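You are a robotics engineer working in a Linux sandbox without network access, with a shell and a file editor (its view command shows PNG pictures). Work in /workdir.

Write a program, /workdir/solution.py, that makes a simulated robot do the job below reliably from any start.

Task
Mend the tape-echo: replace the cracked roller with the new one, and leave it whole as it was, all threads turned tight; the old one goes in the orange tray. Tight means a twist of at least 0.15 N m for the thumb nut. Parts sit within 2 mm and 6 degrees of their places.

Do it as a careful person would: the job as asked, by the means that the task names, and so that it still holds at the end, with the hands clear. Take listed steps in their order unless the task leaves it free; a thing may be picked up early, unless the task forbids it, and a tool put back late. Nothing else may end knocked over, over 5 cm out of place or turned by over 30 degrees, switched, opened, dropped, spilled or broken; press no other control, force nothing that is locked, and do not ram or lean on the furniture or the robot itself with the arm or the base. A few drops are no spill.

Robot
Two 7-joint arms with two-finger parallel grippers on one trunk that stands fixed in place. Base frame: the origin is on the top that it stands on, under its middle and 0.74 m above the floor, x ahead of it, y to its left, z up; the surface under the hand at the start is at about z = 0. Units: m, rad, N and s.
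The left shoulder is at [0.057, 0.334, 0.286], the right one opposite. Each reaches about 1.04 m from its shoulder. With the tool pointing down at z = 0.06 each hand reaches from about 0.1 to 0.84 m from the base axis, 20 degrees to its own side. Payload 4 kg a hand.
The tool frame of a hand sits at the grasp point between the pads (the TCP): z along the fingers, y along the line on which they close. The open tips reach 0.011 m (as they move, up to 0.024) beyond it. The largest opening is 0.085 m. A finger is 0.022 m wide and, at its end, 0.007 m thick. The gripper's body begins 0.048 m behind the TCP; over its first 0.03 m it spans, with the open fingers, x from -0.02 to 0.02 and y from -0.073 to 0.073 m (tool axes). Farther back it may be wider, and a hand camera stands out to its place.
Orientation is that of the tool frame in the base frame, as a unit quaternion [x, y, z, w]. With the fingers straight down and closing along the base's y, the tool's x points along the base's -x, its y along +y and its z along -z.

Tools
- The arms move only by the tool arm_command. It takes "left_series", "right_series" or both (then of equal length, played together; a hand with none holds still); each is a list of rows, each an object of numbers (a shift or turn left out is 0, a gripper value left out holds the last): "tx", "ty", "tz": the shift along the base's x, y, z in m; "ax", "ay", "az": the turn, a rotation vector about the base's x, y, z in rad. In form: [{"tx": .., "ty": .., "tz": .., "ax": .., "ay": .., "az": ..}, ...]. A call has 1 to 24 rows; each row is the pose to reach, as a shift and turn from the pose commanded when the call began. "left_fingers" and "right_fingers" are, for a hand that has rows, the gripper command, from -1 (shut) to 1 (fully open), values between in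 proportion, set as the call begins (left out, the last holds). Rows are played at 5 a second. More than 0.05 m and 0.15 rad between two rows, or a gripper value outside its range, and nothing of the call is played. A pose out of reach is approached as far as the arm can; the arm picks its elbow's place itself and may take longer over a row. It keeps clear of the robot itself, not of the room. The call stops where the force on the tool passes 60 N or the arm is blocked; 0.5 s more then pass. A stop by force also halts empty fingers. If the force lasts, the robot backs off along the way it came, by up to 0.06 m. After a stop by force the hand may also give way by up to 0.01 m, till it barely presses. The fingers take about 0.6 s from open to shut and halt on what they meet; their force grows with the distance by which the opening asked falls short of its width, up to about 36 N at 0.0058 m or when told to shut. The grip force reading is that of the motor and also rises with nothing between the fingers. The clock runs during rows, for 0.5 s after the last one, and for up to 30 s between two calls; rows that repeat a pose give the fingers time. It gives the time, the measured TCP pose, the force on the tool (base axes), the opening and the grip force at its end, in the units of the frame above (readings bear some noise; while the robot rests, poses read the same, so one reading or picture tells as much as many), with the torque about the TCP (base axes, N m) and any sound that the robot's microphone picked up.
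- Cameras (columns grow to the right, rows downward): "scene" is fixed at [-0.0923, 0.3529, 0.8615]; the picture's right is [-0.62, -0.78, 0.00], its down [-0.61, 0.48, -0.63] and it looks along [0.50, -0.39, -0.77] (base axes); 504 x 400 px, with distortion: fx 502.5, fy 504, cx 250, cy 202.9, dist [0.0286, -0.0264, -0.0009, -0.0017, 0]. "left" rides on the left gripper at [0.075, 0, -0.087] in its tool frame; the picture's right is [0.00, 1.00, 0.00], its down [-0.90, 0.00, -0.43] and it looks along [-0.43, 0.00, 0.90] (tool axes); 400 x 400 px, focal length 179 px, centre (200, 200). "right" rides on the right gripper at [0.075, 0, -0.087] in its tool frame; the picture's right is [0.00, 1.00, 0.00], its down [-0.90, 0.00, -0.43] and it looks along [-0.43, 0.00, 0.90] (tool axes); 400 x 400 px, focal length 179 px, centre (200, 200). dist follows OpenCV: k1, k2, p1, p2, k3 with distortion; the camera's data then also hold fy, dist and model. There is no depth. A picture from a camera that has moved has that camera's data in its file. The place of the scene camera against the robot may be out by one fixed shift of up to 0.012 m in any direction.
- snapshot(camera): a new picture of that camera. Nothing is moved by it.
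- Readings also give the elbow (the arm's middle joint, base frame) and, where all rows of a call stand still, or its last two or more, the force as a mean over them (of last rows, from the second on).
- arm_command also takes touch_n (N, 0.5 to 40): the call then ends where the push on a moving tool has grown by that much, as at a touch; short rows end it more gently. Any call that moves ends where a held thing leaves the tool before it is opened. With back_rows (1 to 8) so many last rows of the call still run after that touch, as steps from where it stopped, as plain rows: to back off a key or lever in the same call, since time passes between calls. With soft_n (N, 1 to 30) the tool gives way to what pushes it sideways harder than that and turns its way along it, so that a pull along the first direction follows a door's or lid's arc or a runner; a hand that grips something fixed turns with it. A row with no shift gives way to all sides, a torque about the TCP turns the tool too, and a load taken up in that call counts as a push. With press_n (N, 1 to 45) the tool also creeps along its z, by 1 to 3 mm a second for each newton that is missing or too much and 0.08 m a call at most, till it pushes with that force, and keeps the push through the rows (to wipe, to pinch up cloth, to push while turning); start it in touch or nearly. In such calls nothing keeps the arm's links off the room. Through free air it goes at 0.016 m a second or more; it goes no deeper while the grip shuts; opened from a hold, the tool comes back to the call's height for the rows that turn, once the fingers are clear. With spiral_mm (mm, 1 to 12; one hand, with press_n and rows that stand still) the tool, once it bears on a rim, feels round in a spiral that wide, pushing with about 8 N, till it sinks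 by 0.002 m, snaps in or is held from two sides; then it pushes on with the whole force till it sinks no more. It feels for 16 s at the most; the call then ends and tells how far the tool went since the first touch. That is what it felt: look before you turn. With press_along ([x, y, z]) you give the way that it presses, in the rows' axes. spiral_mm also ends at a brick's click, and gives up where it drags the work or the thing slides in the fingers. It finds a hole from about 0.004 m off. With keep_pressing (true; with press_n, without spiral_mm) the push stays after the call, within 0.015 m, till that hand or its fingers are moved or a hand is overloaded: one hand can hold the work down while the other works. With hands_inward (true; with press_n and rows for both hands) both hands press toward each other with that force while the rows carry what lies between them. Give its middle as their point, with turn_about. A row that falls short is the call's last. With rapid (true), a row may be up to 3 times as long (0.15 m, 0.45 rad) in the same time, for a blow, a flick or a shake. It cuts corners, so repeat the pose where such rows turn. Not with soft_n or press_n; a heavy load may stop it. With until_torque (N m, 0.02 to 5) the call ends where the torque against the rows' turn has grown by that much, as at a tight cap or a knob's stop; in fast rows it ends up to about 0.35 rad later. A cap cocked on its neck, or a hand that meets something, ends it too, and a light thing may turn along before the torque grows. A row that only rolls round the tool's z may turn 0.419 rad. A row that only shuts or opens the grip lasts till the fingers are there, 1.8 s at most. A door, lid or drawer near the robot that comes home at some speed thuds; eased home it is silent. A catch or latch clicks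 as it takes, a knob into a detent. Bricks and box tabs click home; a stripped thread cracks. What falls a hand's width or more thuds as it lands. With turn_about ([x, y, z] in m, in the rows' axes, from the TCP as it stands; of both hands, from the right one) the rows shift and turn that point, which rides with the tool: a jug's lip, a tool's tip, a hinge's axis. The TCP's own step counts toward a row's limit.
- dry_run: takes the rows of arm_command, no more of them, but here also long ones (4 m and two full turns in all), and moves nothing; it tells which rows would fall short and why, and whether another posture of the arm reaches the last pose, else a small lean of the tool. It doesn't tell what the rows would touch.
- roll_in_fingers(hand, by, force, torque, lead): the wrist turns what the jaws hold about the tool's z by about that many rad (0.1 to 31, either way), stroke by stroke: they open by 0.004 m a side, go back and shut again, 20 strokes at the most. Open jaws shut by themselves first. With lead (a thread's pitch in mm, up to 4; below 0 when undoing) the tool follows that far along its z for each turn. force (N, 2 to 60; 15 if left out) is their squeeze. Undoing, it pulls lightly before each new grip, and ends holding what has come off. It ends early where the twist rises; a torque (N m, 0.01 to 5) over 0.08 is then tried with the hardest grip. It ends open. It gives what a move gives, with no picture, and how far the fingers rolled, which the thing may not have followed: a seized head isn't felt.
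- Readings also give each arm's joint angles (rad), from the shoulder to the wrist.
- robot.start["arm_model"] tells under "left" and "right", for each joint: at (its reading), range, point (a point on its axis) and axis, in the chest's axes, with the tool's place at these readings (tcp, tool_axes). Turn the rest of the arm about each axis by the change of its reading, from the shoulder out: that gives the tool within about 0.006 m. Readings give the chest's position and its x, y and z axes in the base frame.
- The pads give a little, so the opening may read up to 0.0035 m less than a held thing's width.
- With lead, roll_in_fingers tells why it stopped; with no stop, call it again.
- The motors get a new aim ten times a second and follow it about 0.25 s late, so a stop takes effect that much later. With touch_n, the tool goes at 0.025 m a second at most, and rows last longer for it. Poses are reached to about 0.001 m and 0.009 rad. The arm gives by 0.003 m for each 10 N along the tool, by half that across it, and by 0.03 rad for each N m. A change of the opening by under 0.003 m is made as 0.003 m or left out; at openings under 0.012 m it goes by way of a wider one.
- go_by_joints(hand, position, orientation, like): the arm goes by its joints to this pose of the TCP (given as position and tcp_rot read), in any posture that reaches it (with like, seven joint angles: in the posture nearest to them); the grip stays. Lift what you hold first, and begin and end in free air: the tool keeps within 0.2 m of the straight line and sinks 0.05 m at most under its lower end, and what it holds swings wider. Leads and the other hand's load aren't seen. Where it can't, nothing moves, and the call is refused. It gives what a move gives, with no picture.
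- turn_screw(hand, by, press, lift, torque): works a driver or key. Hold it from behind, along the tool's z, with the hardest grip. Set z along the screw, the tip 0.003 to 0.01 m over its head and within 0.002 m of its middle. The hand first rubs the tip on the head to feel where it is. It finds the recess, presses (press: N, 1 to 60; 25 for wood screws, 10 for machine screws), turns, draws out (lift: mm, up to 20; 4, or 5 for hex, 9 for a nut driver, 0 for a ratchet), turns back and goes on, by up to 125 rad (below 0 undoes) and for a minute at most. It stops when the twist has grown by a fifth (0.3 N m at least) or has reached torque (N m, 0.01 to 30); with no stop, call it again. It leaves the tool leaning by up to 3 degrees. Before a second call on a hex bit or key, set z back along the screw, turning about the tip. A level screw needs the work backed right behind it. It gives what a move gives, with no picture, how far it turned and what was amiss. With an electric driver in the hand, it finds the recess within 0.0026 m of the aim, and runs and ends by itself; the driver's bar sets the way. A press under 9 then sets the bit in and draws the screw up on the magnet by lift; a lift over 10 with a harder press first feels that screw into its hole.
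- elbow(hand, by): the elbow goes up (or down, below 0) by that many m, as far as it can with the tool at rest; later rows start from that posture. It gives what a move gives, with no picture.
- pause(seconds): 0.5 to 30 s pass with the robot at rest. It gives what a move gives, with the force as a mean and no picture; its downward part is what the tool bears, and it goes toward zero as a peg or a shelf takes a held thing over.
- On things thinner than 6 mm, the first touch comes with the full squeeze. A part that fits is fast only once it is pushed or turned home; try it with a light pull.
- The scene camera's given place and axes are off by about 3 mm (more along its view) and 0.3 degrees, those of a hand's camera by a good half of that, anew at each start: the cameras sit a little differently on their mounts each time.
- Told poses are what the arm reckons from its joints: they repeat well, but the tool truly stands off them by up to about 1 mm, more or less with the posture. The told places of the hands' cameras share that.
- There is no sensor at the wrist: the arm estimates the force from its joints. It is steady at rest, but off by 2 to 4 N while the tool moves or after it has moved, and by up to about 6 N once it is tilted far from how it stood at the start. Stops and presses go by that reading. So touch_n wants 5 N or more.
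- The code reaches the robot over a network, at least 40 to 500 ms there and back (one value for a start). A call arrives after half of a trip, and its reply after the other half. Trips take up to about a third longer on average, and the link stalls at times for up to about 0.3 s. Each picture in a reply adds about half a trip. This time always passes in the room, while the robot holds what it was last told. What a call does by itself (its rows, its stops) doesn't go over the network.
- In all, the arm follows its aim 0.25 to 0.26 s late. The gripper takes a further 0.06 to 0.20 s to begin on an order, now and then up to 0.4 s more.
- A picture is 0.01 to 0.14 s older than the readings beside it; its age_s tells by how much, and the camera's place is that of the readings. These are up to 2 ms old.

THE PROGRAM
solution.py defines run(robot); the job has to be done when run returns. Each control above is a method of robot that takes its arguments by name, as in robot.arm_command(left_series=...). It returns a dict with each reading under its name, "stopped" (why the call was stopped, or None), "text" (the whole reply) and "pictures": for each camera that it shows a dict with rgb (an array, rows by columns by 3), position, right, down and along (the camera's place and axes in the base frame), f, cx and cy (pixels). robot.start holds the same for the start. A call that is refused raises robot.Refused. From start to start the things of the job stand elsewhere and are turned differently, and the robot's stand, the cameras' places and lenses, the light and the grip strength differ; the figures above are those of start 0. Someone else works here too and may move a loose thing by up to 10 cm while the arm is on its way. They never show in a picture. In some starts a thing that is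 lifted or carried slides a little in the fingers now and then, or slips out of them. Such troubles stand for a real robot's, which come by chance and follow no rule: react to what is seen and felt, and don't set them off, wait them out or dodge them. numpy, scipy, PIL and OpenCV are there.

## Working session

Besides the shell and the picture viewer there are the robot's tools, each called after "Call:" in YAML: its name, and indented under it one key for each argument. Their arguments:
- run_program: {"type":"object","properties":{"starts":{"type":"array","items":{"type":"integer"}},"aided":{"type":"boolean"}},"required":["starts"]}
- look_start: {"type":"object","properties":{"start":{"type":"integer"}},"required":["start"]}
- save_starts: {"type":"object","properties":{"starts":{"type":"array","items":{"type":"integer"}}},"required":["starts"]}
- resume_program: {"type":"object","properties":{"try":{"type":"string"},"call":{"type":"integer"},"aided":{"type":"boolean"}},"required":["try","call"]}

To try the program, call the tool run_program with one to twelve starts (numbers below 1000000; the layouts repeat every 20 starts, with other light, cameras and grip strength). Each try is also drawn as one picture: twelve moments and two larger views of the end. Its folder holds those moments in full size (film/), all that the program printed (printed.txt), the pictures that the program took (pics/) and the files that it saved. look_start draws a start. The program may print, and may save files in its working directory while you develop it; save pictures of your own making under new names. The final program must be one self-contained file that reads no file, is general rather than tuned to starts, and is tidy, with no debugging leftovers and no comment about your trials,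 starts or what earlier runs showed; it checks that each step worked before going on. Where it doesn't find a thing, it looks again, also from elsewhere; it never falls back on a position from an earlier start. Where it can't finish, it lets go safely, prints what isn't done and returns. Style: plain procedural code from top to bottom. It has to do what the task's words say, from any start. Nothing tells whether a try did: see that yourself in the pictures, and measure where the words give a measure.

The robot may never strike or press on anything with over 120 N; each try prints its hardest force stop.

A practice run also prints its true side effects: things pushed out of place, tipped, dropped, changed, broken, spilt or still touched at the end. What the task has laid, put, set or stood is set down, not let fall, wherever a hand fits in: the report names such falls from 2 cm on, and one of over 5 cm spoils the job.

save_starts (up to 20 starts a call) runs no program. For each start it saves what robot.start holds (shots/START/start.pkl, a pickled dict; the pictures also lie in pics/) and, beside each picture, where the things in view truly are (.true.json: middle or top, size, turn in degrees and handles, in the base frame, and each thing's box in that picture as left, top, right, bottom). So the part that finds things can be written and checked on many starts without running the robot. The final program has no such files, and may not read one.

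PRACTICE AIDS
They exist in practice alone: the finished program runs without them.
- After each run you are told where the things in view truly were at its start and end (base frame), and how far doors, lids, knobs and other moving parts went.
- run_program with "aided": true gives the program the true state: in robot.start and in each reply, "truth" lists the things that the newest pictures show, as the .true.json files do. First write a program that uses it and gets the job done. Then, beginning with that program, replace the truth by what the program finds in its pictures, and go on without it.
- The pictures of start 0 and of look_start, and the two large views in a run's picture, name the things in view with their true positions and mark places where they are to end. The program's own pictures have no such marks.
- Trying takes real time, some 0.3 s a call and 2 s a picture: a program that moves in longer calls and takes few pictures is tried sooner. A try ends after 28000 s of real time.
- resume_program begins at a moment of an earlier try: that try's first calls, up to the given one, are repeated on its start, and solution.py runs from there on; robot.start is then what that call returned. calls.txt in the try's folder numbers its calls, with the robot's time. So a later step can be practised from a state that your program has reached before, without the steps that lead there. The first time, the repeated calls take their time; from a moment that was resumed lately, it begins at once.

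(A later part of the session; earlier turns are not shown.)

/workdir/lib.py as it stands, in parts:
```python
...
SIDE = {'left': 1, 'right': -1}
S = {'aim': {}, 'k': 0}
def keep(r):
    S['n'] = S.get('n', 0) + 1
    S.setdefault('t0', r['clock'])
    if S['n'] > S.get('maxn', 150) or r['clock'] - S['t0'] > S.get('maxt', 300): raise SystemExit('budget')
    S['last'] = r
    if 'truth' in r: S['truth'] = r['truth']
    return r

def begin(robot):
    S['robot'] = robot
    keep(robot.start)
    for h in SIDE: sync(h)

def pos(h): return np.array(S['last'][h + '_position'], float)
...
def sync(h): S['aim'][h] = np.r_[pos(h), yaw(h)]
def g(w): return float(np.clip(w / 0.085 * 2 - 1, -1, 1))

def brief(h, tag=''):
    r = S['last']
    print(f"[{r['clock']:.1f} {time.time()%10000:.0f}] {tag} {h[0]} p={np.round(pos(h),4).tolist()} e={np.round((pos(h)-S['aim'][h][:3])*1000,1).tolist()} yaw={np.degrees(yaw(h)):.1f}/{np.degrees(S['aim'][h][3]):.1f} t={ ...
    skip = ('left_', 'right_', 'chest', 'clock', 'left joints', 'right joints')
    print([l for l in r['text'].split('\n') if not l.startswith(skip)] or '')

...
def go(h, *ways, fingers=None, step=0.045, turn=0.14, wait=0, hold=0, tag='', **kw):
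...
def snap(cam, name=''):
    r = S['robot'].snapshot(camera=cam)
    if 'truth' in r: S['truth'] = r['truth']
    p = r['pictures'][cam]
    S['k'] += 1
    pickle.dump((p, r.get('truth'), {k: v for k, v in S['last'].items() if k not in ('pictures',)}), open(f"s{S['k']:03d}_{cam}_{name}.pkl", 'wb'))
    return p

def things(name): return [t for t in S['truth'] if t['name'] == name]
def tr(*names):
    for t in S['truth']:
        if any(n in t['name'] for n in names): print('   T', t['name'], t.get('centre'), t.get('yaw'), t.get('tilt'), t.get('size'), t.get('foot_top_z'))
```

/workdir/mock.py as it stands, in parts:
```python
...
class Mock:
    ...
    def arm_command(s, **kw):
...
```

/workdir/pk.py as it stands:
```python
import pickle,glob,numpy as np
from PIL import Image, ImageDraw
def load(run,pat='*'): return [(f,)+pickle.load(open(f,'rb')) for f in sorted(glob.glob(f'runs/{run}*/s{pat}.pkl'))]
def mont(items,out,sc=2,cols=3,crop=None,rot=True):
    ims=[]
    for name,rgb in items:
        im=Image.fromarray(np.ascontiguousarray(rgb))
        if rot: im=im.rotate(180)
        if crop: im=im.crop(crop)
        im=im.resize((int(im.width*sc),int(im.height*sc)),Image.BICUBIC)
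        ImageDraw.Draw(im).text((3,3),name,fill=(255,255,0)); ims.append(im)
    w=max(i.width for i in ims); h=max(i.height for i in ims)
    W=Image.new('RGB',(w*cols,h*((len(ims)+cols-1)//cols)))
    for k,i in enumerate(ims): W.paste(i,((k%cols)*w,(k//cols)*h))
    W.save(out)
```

View /workdir/v/a.png

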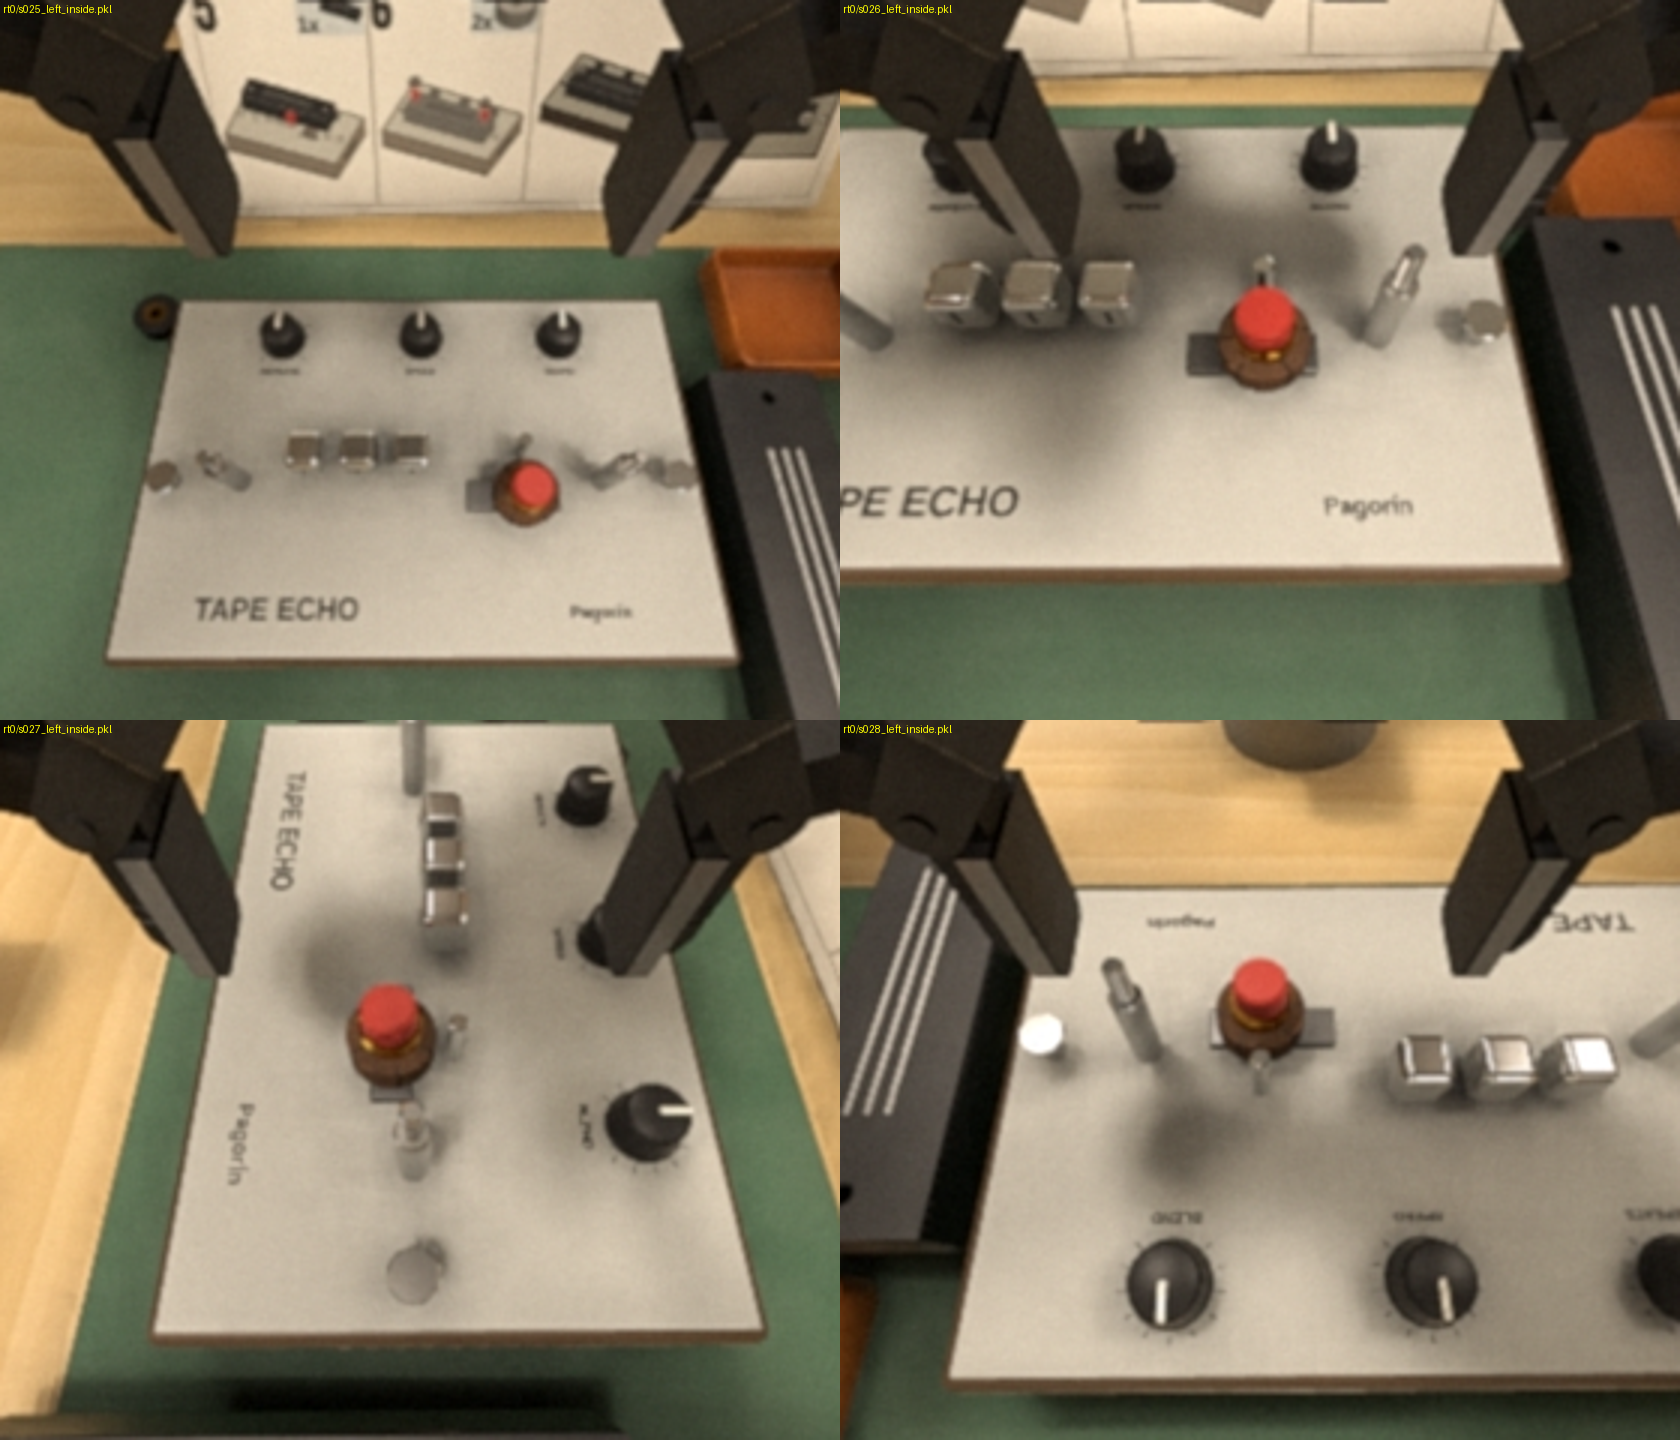

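View /workdir/v/b.png

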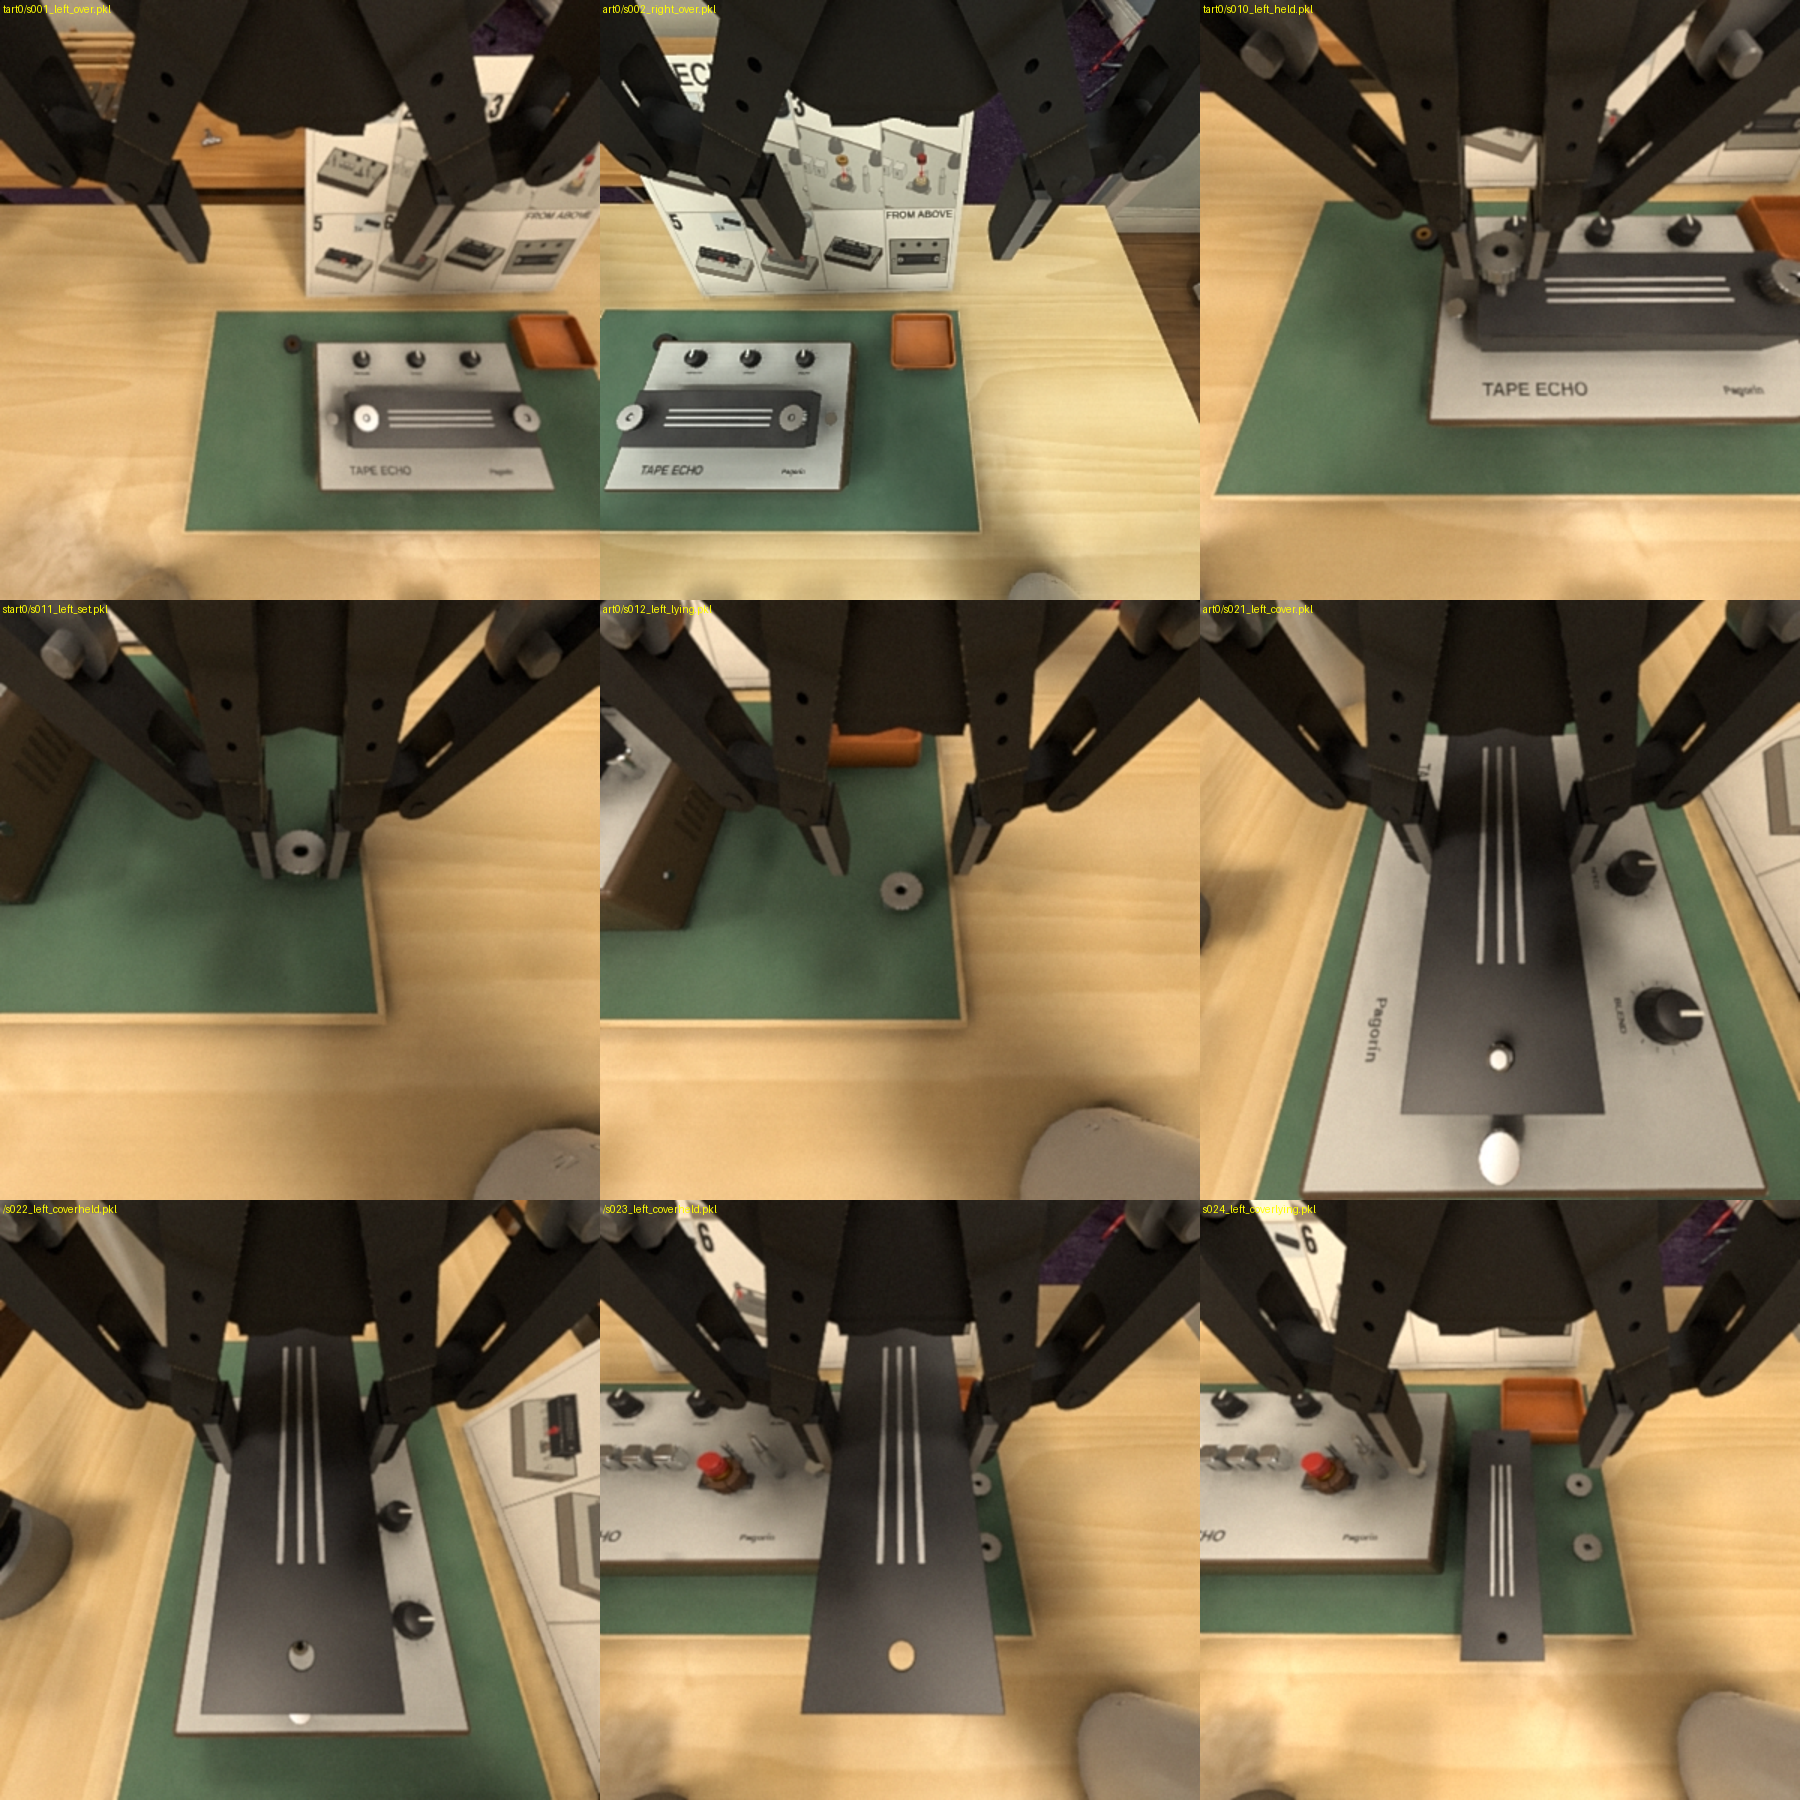

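```bash
cd /workdir; python3 - <<'E'
import pickle
for i in range(20):
    d=pickle.load(open(f'shots/{i}/start.pkl','rb'))
    print(i,d['left_joint angles'],d['right_joint angles'],d['pictures']['scene']['position'],d['pictures']['left']['f'],d['pictures']['right']['f'], 'dist' in d['pictures']['left'], d['pictures']['left']['cx'])
E
cat >> pk.py <<'E'
import cv2
def proj(p,X):
    d=np.asarray(X,float)-p['position']
    z=d@p['along']
    return np.stack([p['cx']+p['f']*(d@p['right'])/z, p['cy']+p.get('fy',p['f'])*(d@p['down'])/z],-1)
def rect(p,c,z,half,res,off=-0.5):
    xs=np.arange(half[0],-half[0],-res); ys=np.arange(half[1],-half[1],-res)
    X=np.stack(np.broadcast_arrays(c[0]+xs[:,None],c[1]+ys[None,:],z),-1)
    uv=(proj(p,X)+off).astype(np.float32)
    return cv2.remap(p['rgb'],uv[...,0],uv[...,1],cv2.INTER_CUBIC)
def grid(im,half,res,step=0.01):
    im=im.copy()
    for x in np.arange(-0.2,0.2,step):
        for y in np.arange(-0.2,0.2,step):
            cv2.circle(im,(int(round((half[1]-y)/res)),int(round((half[0]-x)/res))),1 if abs(x)+abs(y)>1e-6 else 3,(0,255,255),-1)
    return im
E
python3 - <<'E'
from pk import *
L=load('006_start0')
it=[]
for z in (0.06,0.08,0.104):
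  for i in (25,26,27):
    it.append((f'{i} z={z}',grid(rect(L[i][1],(0.256,-0.025),z,(0.04,0.06),0.0002),(0.04,0.06),0.0002)))
mont(it,'v/a.png',sc=1,cols=3,rot=False)
E
```

```text
0 [-0.586, 0.449, -1.126, 1.445, 0.405, 1.497, 2.613] [-0.091, 0.326, -0.74, 1.466, 0.22, 1.433, 2.489] [-0.0923  0.3529  0.8615] 178.9 178.9 False 200.0
1 [0.075, 0.351, -0.562, 1.517, 0.19, 1.33, 2.489] [-0.578, 0.361, -1.278, 1.531, 0.346, 1.504, 2.438] [-0.0408  0.332   0.8125] 178.9 178.9 False 200.0
2 [1.984, -0.546, 1.351, 1.487, 0.545, 1.754, 2.581] [0.777, 0.307, 0.01, 1.335, -0.003, 1.499, 2.375] [-0.193  -0.4358  0.626 ] 178.9 178.9 False 200.0
3 [0.674, 0.424, 1.157, 1.445, -0.387, 1.52, -2.674] [0.531, 0.257, -0.239, 1.496, 0.063, 1.396, 2.368] [0.0177 0.0914 1.0038] 178.9 178.9 False 200.0
4 [2.159, -0.538, 1.351, 1.756, 0.525, 1.522, 2.269] [0.438, 0.222, -0.302, 1.553, 0.066, 1.375, 2.396] [-0.0564  0.4676  0.77  ] 178.9 178.9 False 200.0
5 [-0.456, 0.176, -0.869, 1.644, 0.138, 1.384, 2.71] [-0.269, 0.337, -0.904, 1.592, 0.271, 1.346, 2.473] [-0.0707 -0.4264  0.8113] 178.9 178.9 False 200.0
6 [0.401, -0.002, -0.105, 1.658, 0.0, 1.485, 2.635] [0.211, 0.368, -0.456, 1.395, 0.161, 1.415, 2.475] [0.0975 0.6371 0.604 ] 178.9 178.9 False 200.0
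7 [0.506, -0.016, 0.005, 1.599, 0.0, 1.56, 2.641] [0.276, 0.15, -0.415, 1.415, 0.059, 1.588, 2.454] [ 0.1608 -0.592   0.6883] 178.9 178.9 False 200.0
8 [0.37, 0.398, -0.339, 1.084, 0.129, 1.679, 2.471] [1.991, -0.702, 1.332, 1.763, 0.679, 1.574, 2.414] [-0.0382  0.3197  0.8051] 178.9 178.9 False 200.0
9 [-0.489, 0.428, -1.269, 1.55, 0.408, 1.466, 2.346] [0.15, 0.122, -0.51, 1.511, 0.059, 1.522, 2.482] [-0.08   -0.0604  0.947 ] 178.9 178.9 False 200.0
10 [0.063, 0.045, -0.166, 1.614, 0.007, 1.484, 2.911] [0.41, 0.18, -0.304, 1.422, 0.052, 1.548, 2.433] [0.0679 0.6466 0.6387] 178.9 178.9 False 200.0
11 [0.435, 0.419, -0.274, 1.082, 0.11, 1.656, 2.464] [2.065, -0.543, 1.281, 1.791, 0.518, 1.529, 2.288] [-0.0932  0.3193  0.7644] 178.9 178.9 False 200.0
12 [0.25, 0.271, 0.445, 1.471, -0.117, 1.426, -2.943] [0.62, 0.297, -0.152, 1.56, 0.045, 1.29, 2.365] [0.1269 0.7129 0.7126] 178.9 178.9 False 200.0
13 [-0.649, 0.471, -1.494, 1.536, 0.469, 1.566, 2.306] [0.023, 0.377, -0.681, 1.45, 0.237, 1.396, 2.431] [-0.1753  0.3642  0.7621] 178.9 178.9 False 200.0
14 [2.332, -0.717, 1.51, 1.607, 0.716, 1.581, 2.309] [-0.098, 0.339, -0.733, 1.56, 0.234, 1.332, 2.477] [-0.0487  0.4372  0.8259] 178.9 178.9 False 200.0
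15 [-0.368, 0.422, -0.822, 1.515, 0.312, 1.344, 2.662] [-0.312, 0.316, -0.979, 1.417, 0.26, 1.546, 2.491] [-0.0652 -0.3676  0.8389] 178.9 178.9 False 200.0
16 [-0.112, 0.316, -0.707, 1.59, 0.209, 1.316, 2.519] [-0.637, 0.599, -1.386, 1.454, 0.588, 1.564, 2.426] [-0.0405 -0.5468  0.7394] 178.9 178.9 False 200.0
17 [2.025, -0.553, 1.248, 1.817, 0.522, 1.527, 2.286] [0.585, 0.274, -0.19, 1.484, 0.051, 1.388, 2.363] [-0.0995 -0.3948  0.746 ] 178.9 178.9 False 200.0
18 [0.316, 0.035, -0.23, 1.543, 0.007, 1.566, 2.595] [0.024, 0.361, -0.639, 1.511, 0.22, 1.339, 2.461] [-0.0763 -0.3634  0.8182] 178.9 178.9 False 200.0
19 [-0.026, 0.262, -0.545, 1.588, 0.138, 1.33, 2.606] [0.255, 0.178, -0.469, 1.482, 0.08, 1.499, 2.417] [0.064  0.6494 0.5971] 178.9 178.9 False 200.0
```

View /workdir/v/a.png

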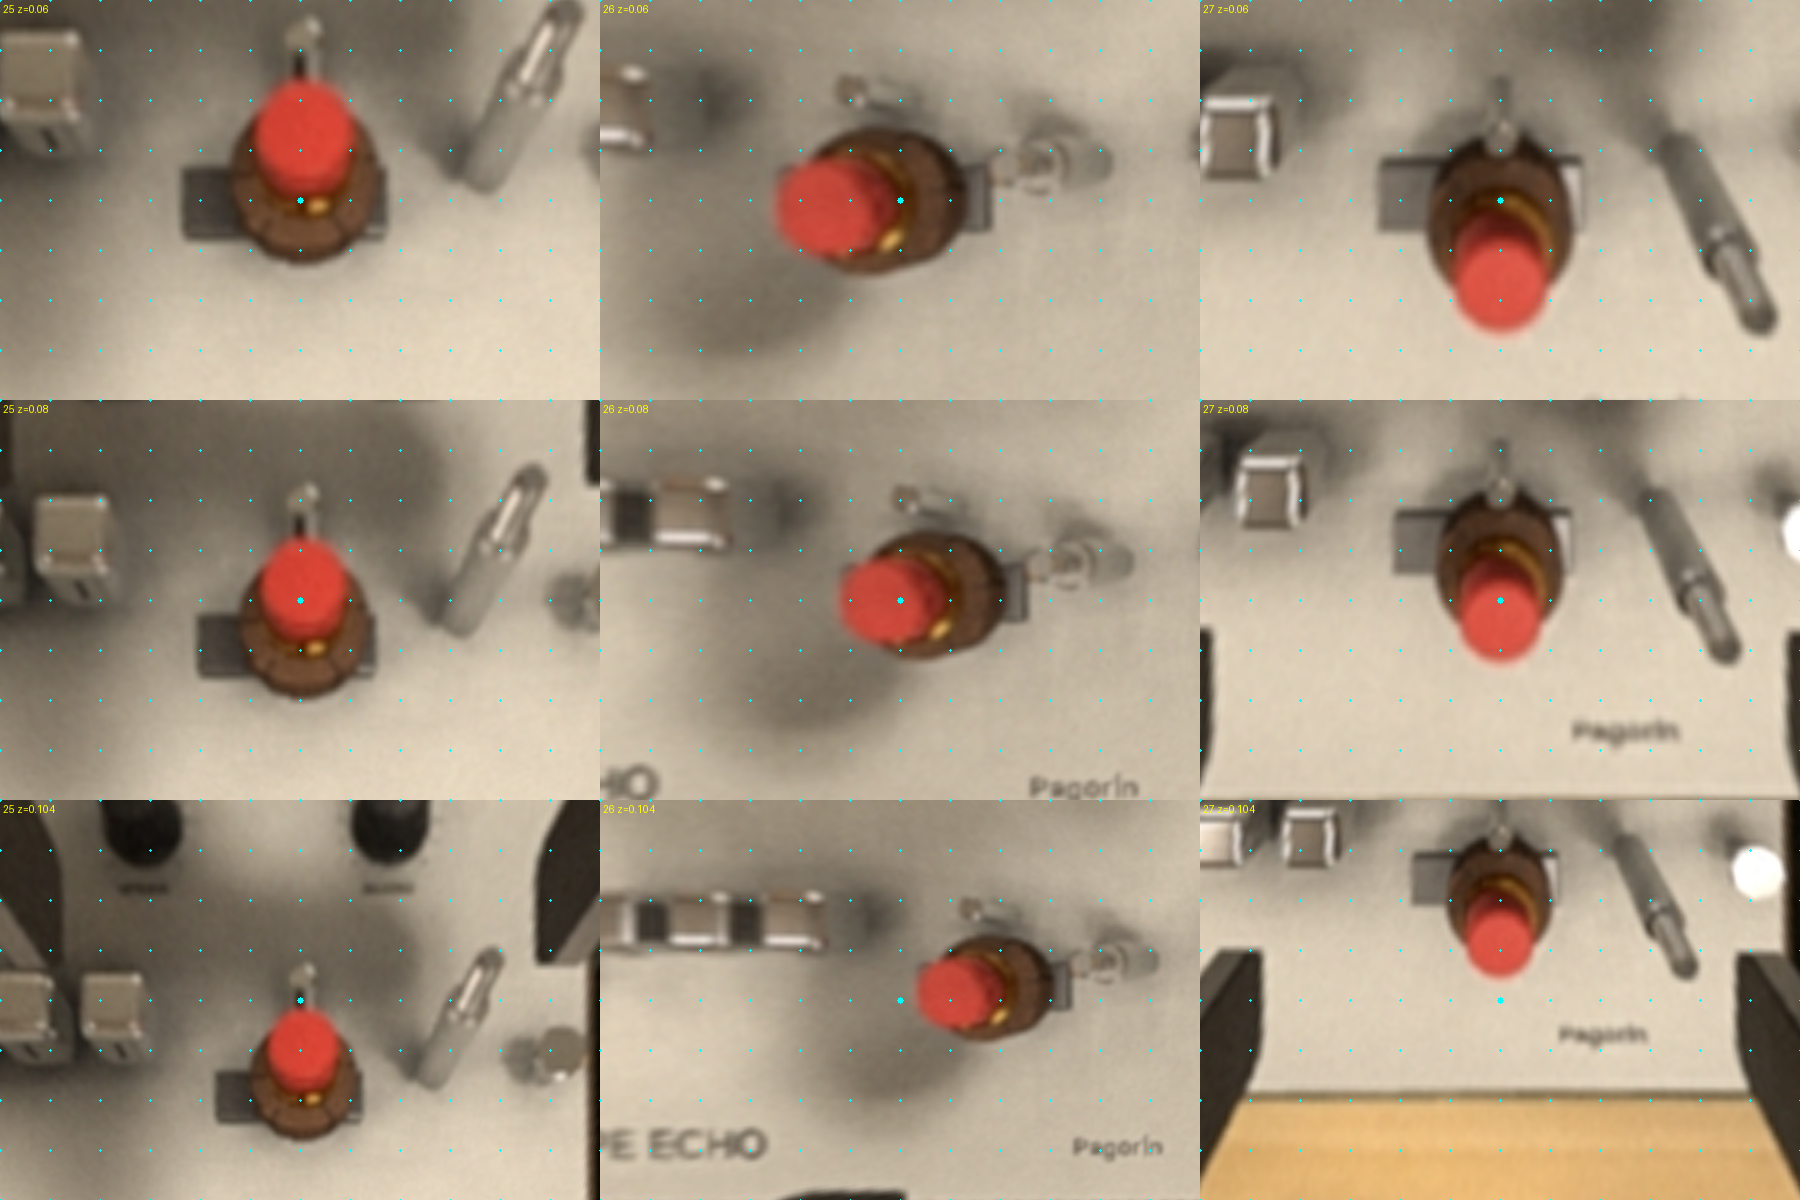

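View /workdir/runs/006_start0/film.png

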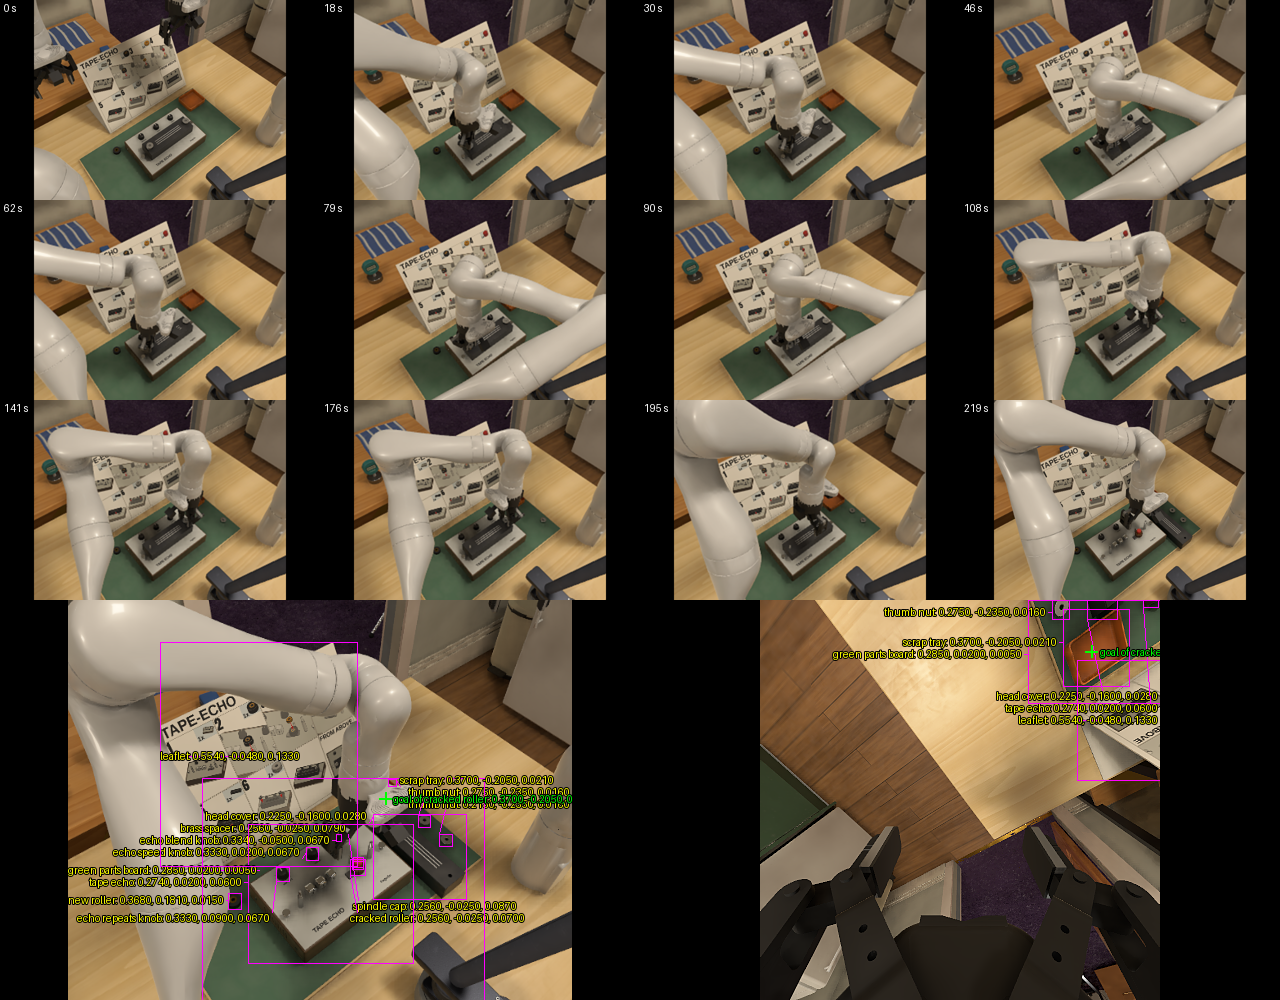

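```bash
cd /workdir; cat >> lib.py <<'E'

NATURAL = [0.0, 0.3, -0.6, 1.5, 0.2, 1.4, 2.4]
def both(a, b, fingers=None):
    rows = {}
    for h, w in (('left', a), ('right', b)):
        d = np.array(w) - S['aim'][h]
        rows[h] = d
    n = max(int(np.ceil(max(np.linalg.norm(d[:3]) / 0.045, abs(d[3]) / 0.14, 1))) for d in rows.values())
    keep(S['robot'].arm_command(**{h + '_series': [dict(zip(('tx', 'ty', 'tz', 'az'), map(float, d * (i + 1) / n))) for i in range(n)] for h, d in rows.items()}))
    for h in SIDE: S['aim'][h] = S['aim'][h] + rows[h]; brief(h, 'both')

def untangle():
    for h, s in SIDE.items():
        q = S['last'][h + '_joint angles']
        if abs(q[0]) > 1.5 or q[6] < 0:
            go(h, [0.38, s * max(0.28, s * pos(h)[1]), 0.40, S['aim'][h][3]], tag='rise')
            try:
                keep(S['robot'].go_by_joints(hand=h, position=[0.38, s * 0.25, 0.40], orientation=[0, 1, 0, 0], like=NATURAL))
            except S['robot'].Refused as e:
                print('REFUSED', e)
            sync(h); brief(h, 'joints'); print(S['last'][h + '_joint angles'])
E
cat > e5.py <<'E'
def run(robot):
    begin(robot)
    ex, ey = things('tape echo')[0]['centre'][:2]
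    h, o = ('left', 'right') if ey > 0 else ('right', 'left')
    s = SIDE[h]
    untangle()
    both([0.33, 0.17, 0.32, 0], [0.33, -0.17, 0.32, 0])
    snap('left', 'over'); snap('right', 'over')
    go(o, [0.38, -s * 0.52, 0.36, -s * 1.1], tag='park')
    go(h, [ex + 0.02, ey, 0.22, 0]); snap(h, 'echo')
    for a in (0, 1.57, 3.14):
        go(h, [ex - 0.012, ey, 0.16, s * a], rapid=True); snap(h, 'echo')
    go(h, [ex - 0.012, ey + s * 0.082, 0.15, s * 3.14], rapid=True); snap(h, 'nut')
    go(h, [ex - 0.012, ey + s * 0.082, 0.15, 0], rapid=True); snap(h, 'nut')
    r = things('new roller')
    if r:
        c = r[0]['centre']
        go(h, [c[0], c[1], 0.16, 0]); snap(h, 'roller'); tr('roller')
        go(h, [c[0], c[1], 0.085, 0], fingers=g(0.045)); snap(h, 'roller'); tr('roller')
    print(S['last'][h + '_joint angles'])
E
cat lib.py e5.py > solution.py; python3 mock.py 8 | grep -e '!!!' -e calls;python3 mock.py 3 | grep -e '!!!' -e calls
```

```text
calls 11 clock 17.3
Traceback (most recent call last):
  File "/workdir/mock.py", line 33, in <module>
    r = Mock(int(sys.argv[1])); m.run(r); print('calls', r.n, 'clock', r.st['clock'])
                                ~~~~~^^^
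  File "/workdir/solution.py", line 108, in run
    both([0.33, 0.17, 0.32, 0], [0.33, -0.17, 0.32, 0])
    ~~~~^^^^^^^^^^^^^^^^^^^^^^^^^^^^^^^^^^^^^^^^^^^^^^^
  File "/workdir/solution.py", line 89, in both
    keep(S['robot'].arm_command(**{h + '_series': [dict(zip(('tx', 'ty', 'tz', 'az'), map(float, d * (i + 1) / n))) for i in range(n)] for h, d in rows.items()}))
         ~~~~~~~~~~~~~~~~~~~~~~^^^^^^^^^^^^^^^^^^^^^^^^^^^^^^^^^^^^^^^^^^^^^^^^^^^^^^^^^^^^^^^^^^^^^^^^^^^^^^^^^^^^^^^^^^^^^^^^^^^^^^^^^^^^^^^^^^^^^^^^^^^^^^^^^^
  File "/workdir/mock.py", line 15, in arm_command
    n = len(rows); assert 1 <= n <= 24
                          ^^^^^^^^^^^^
AssertionError
```

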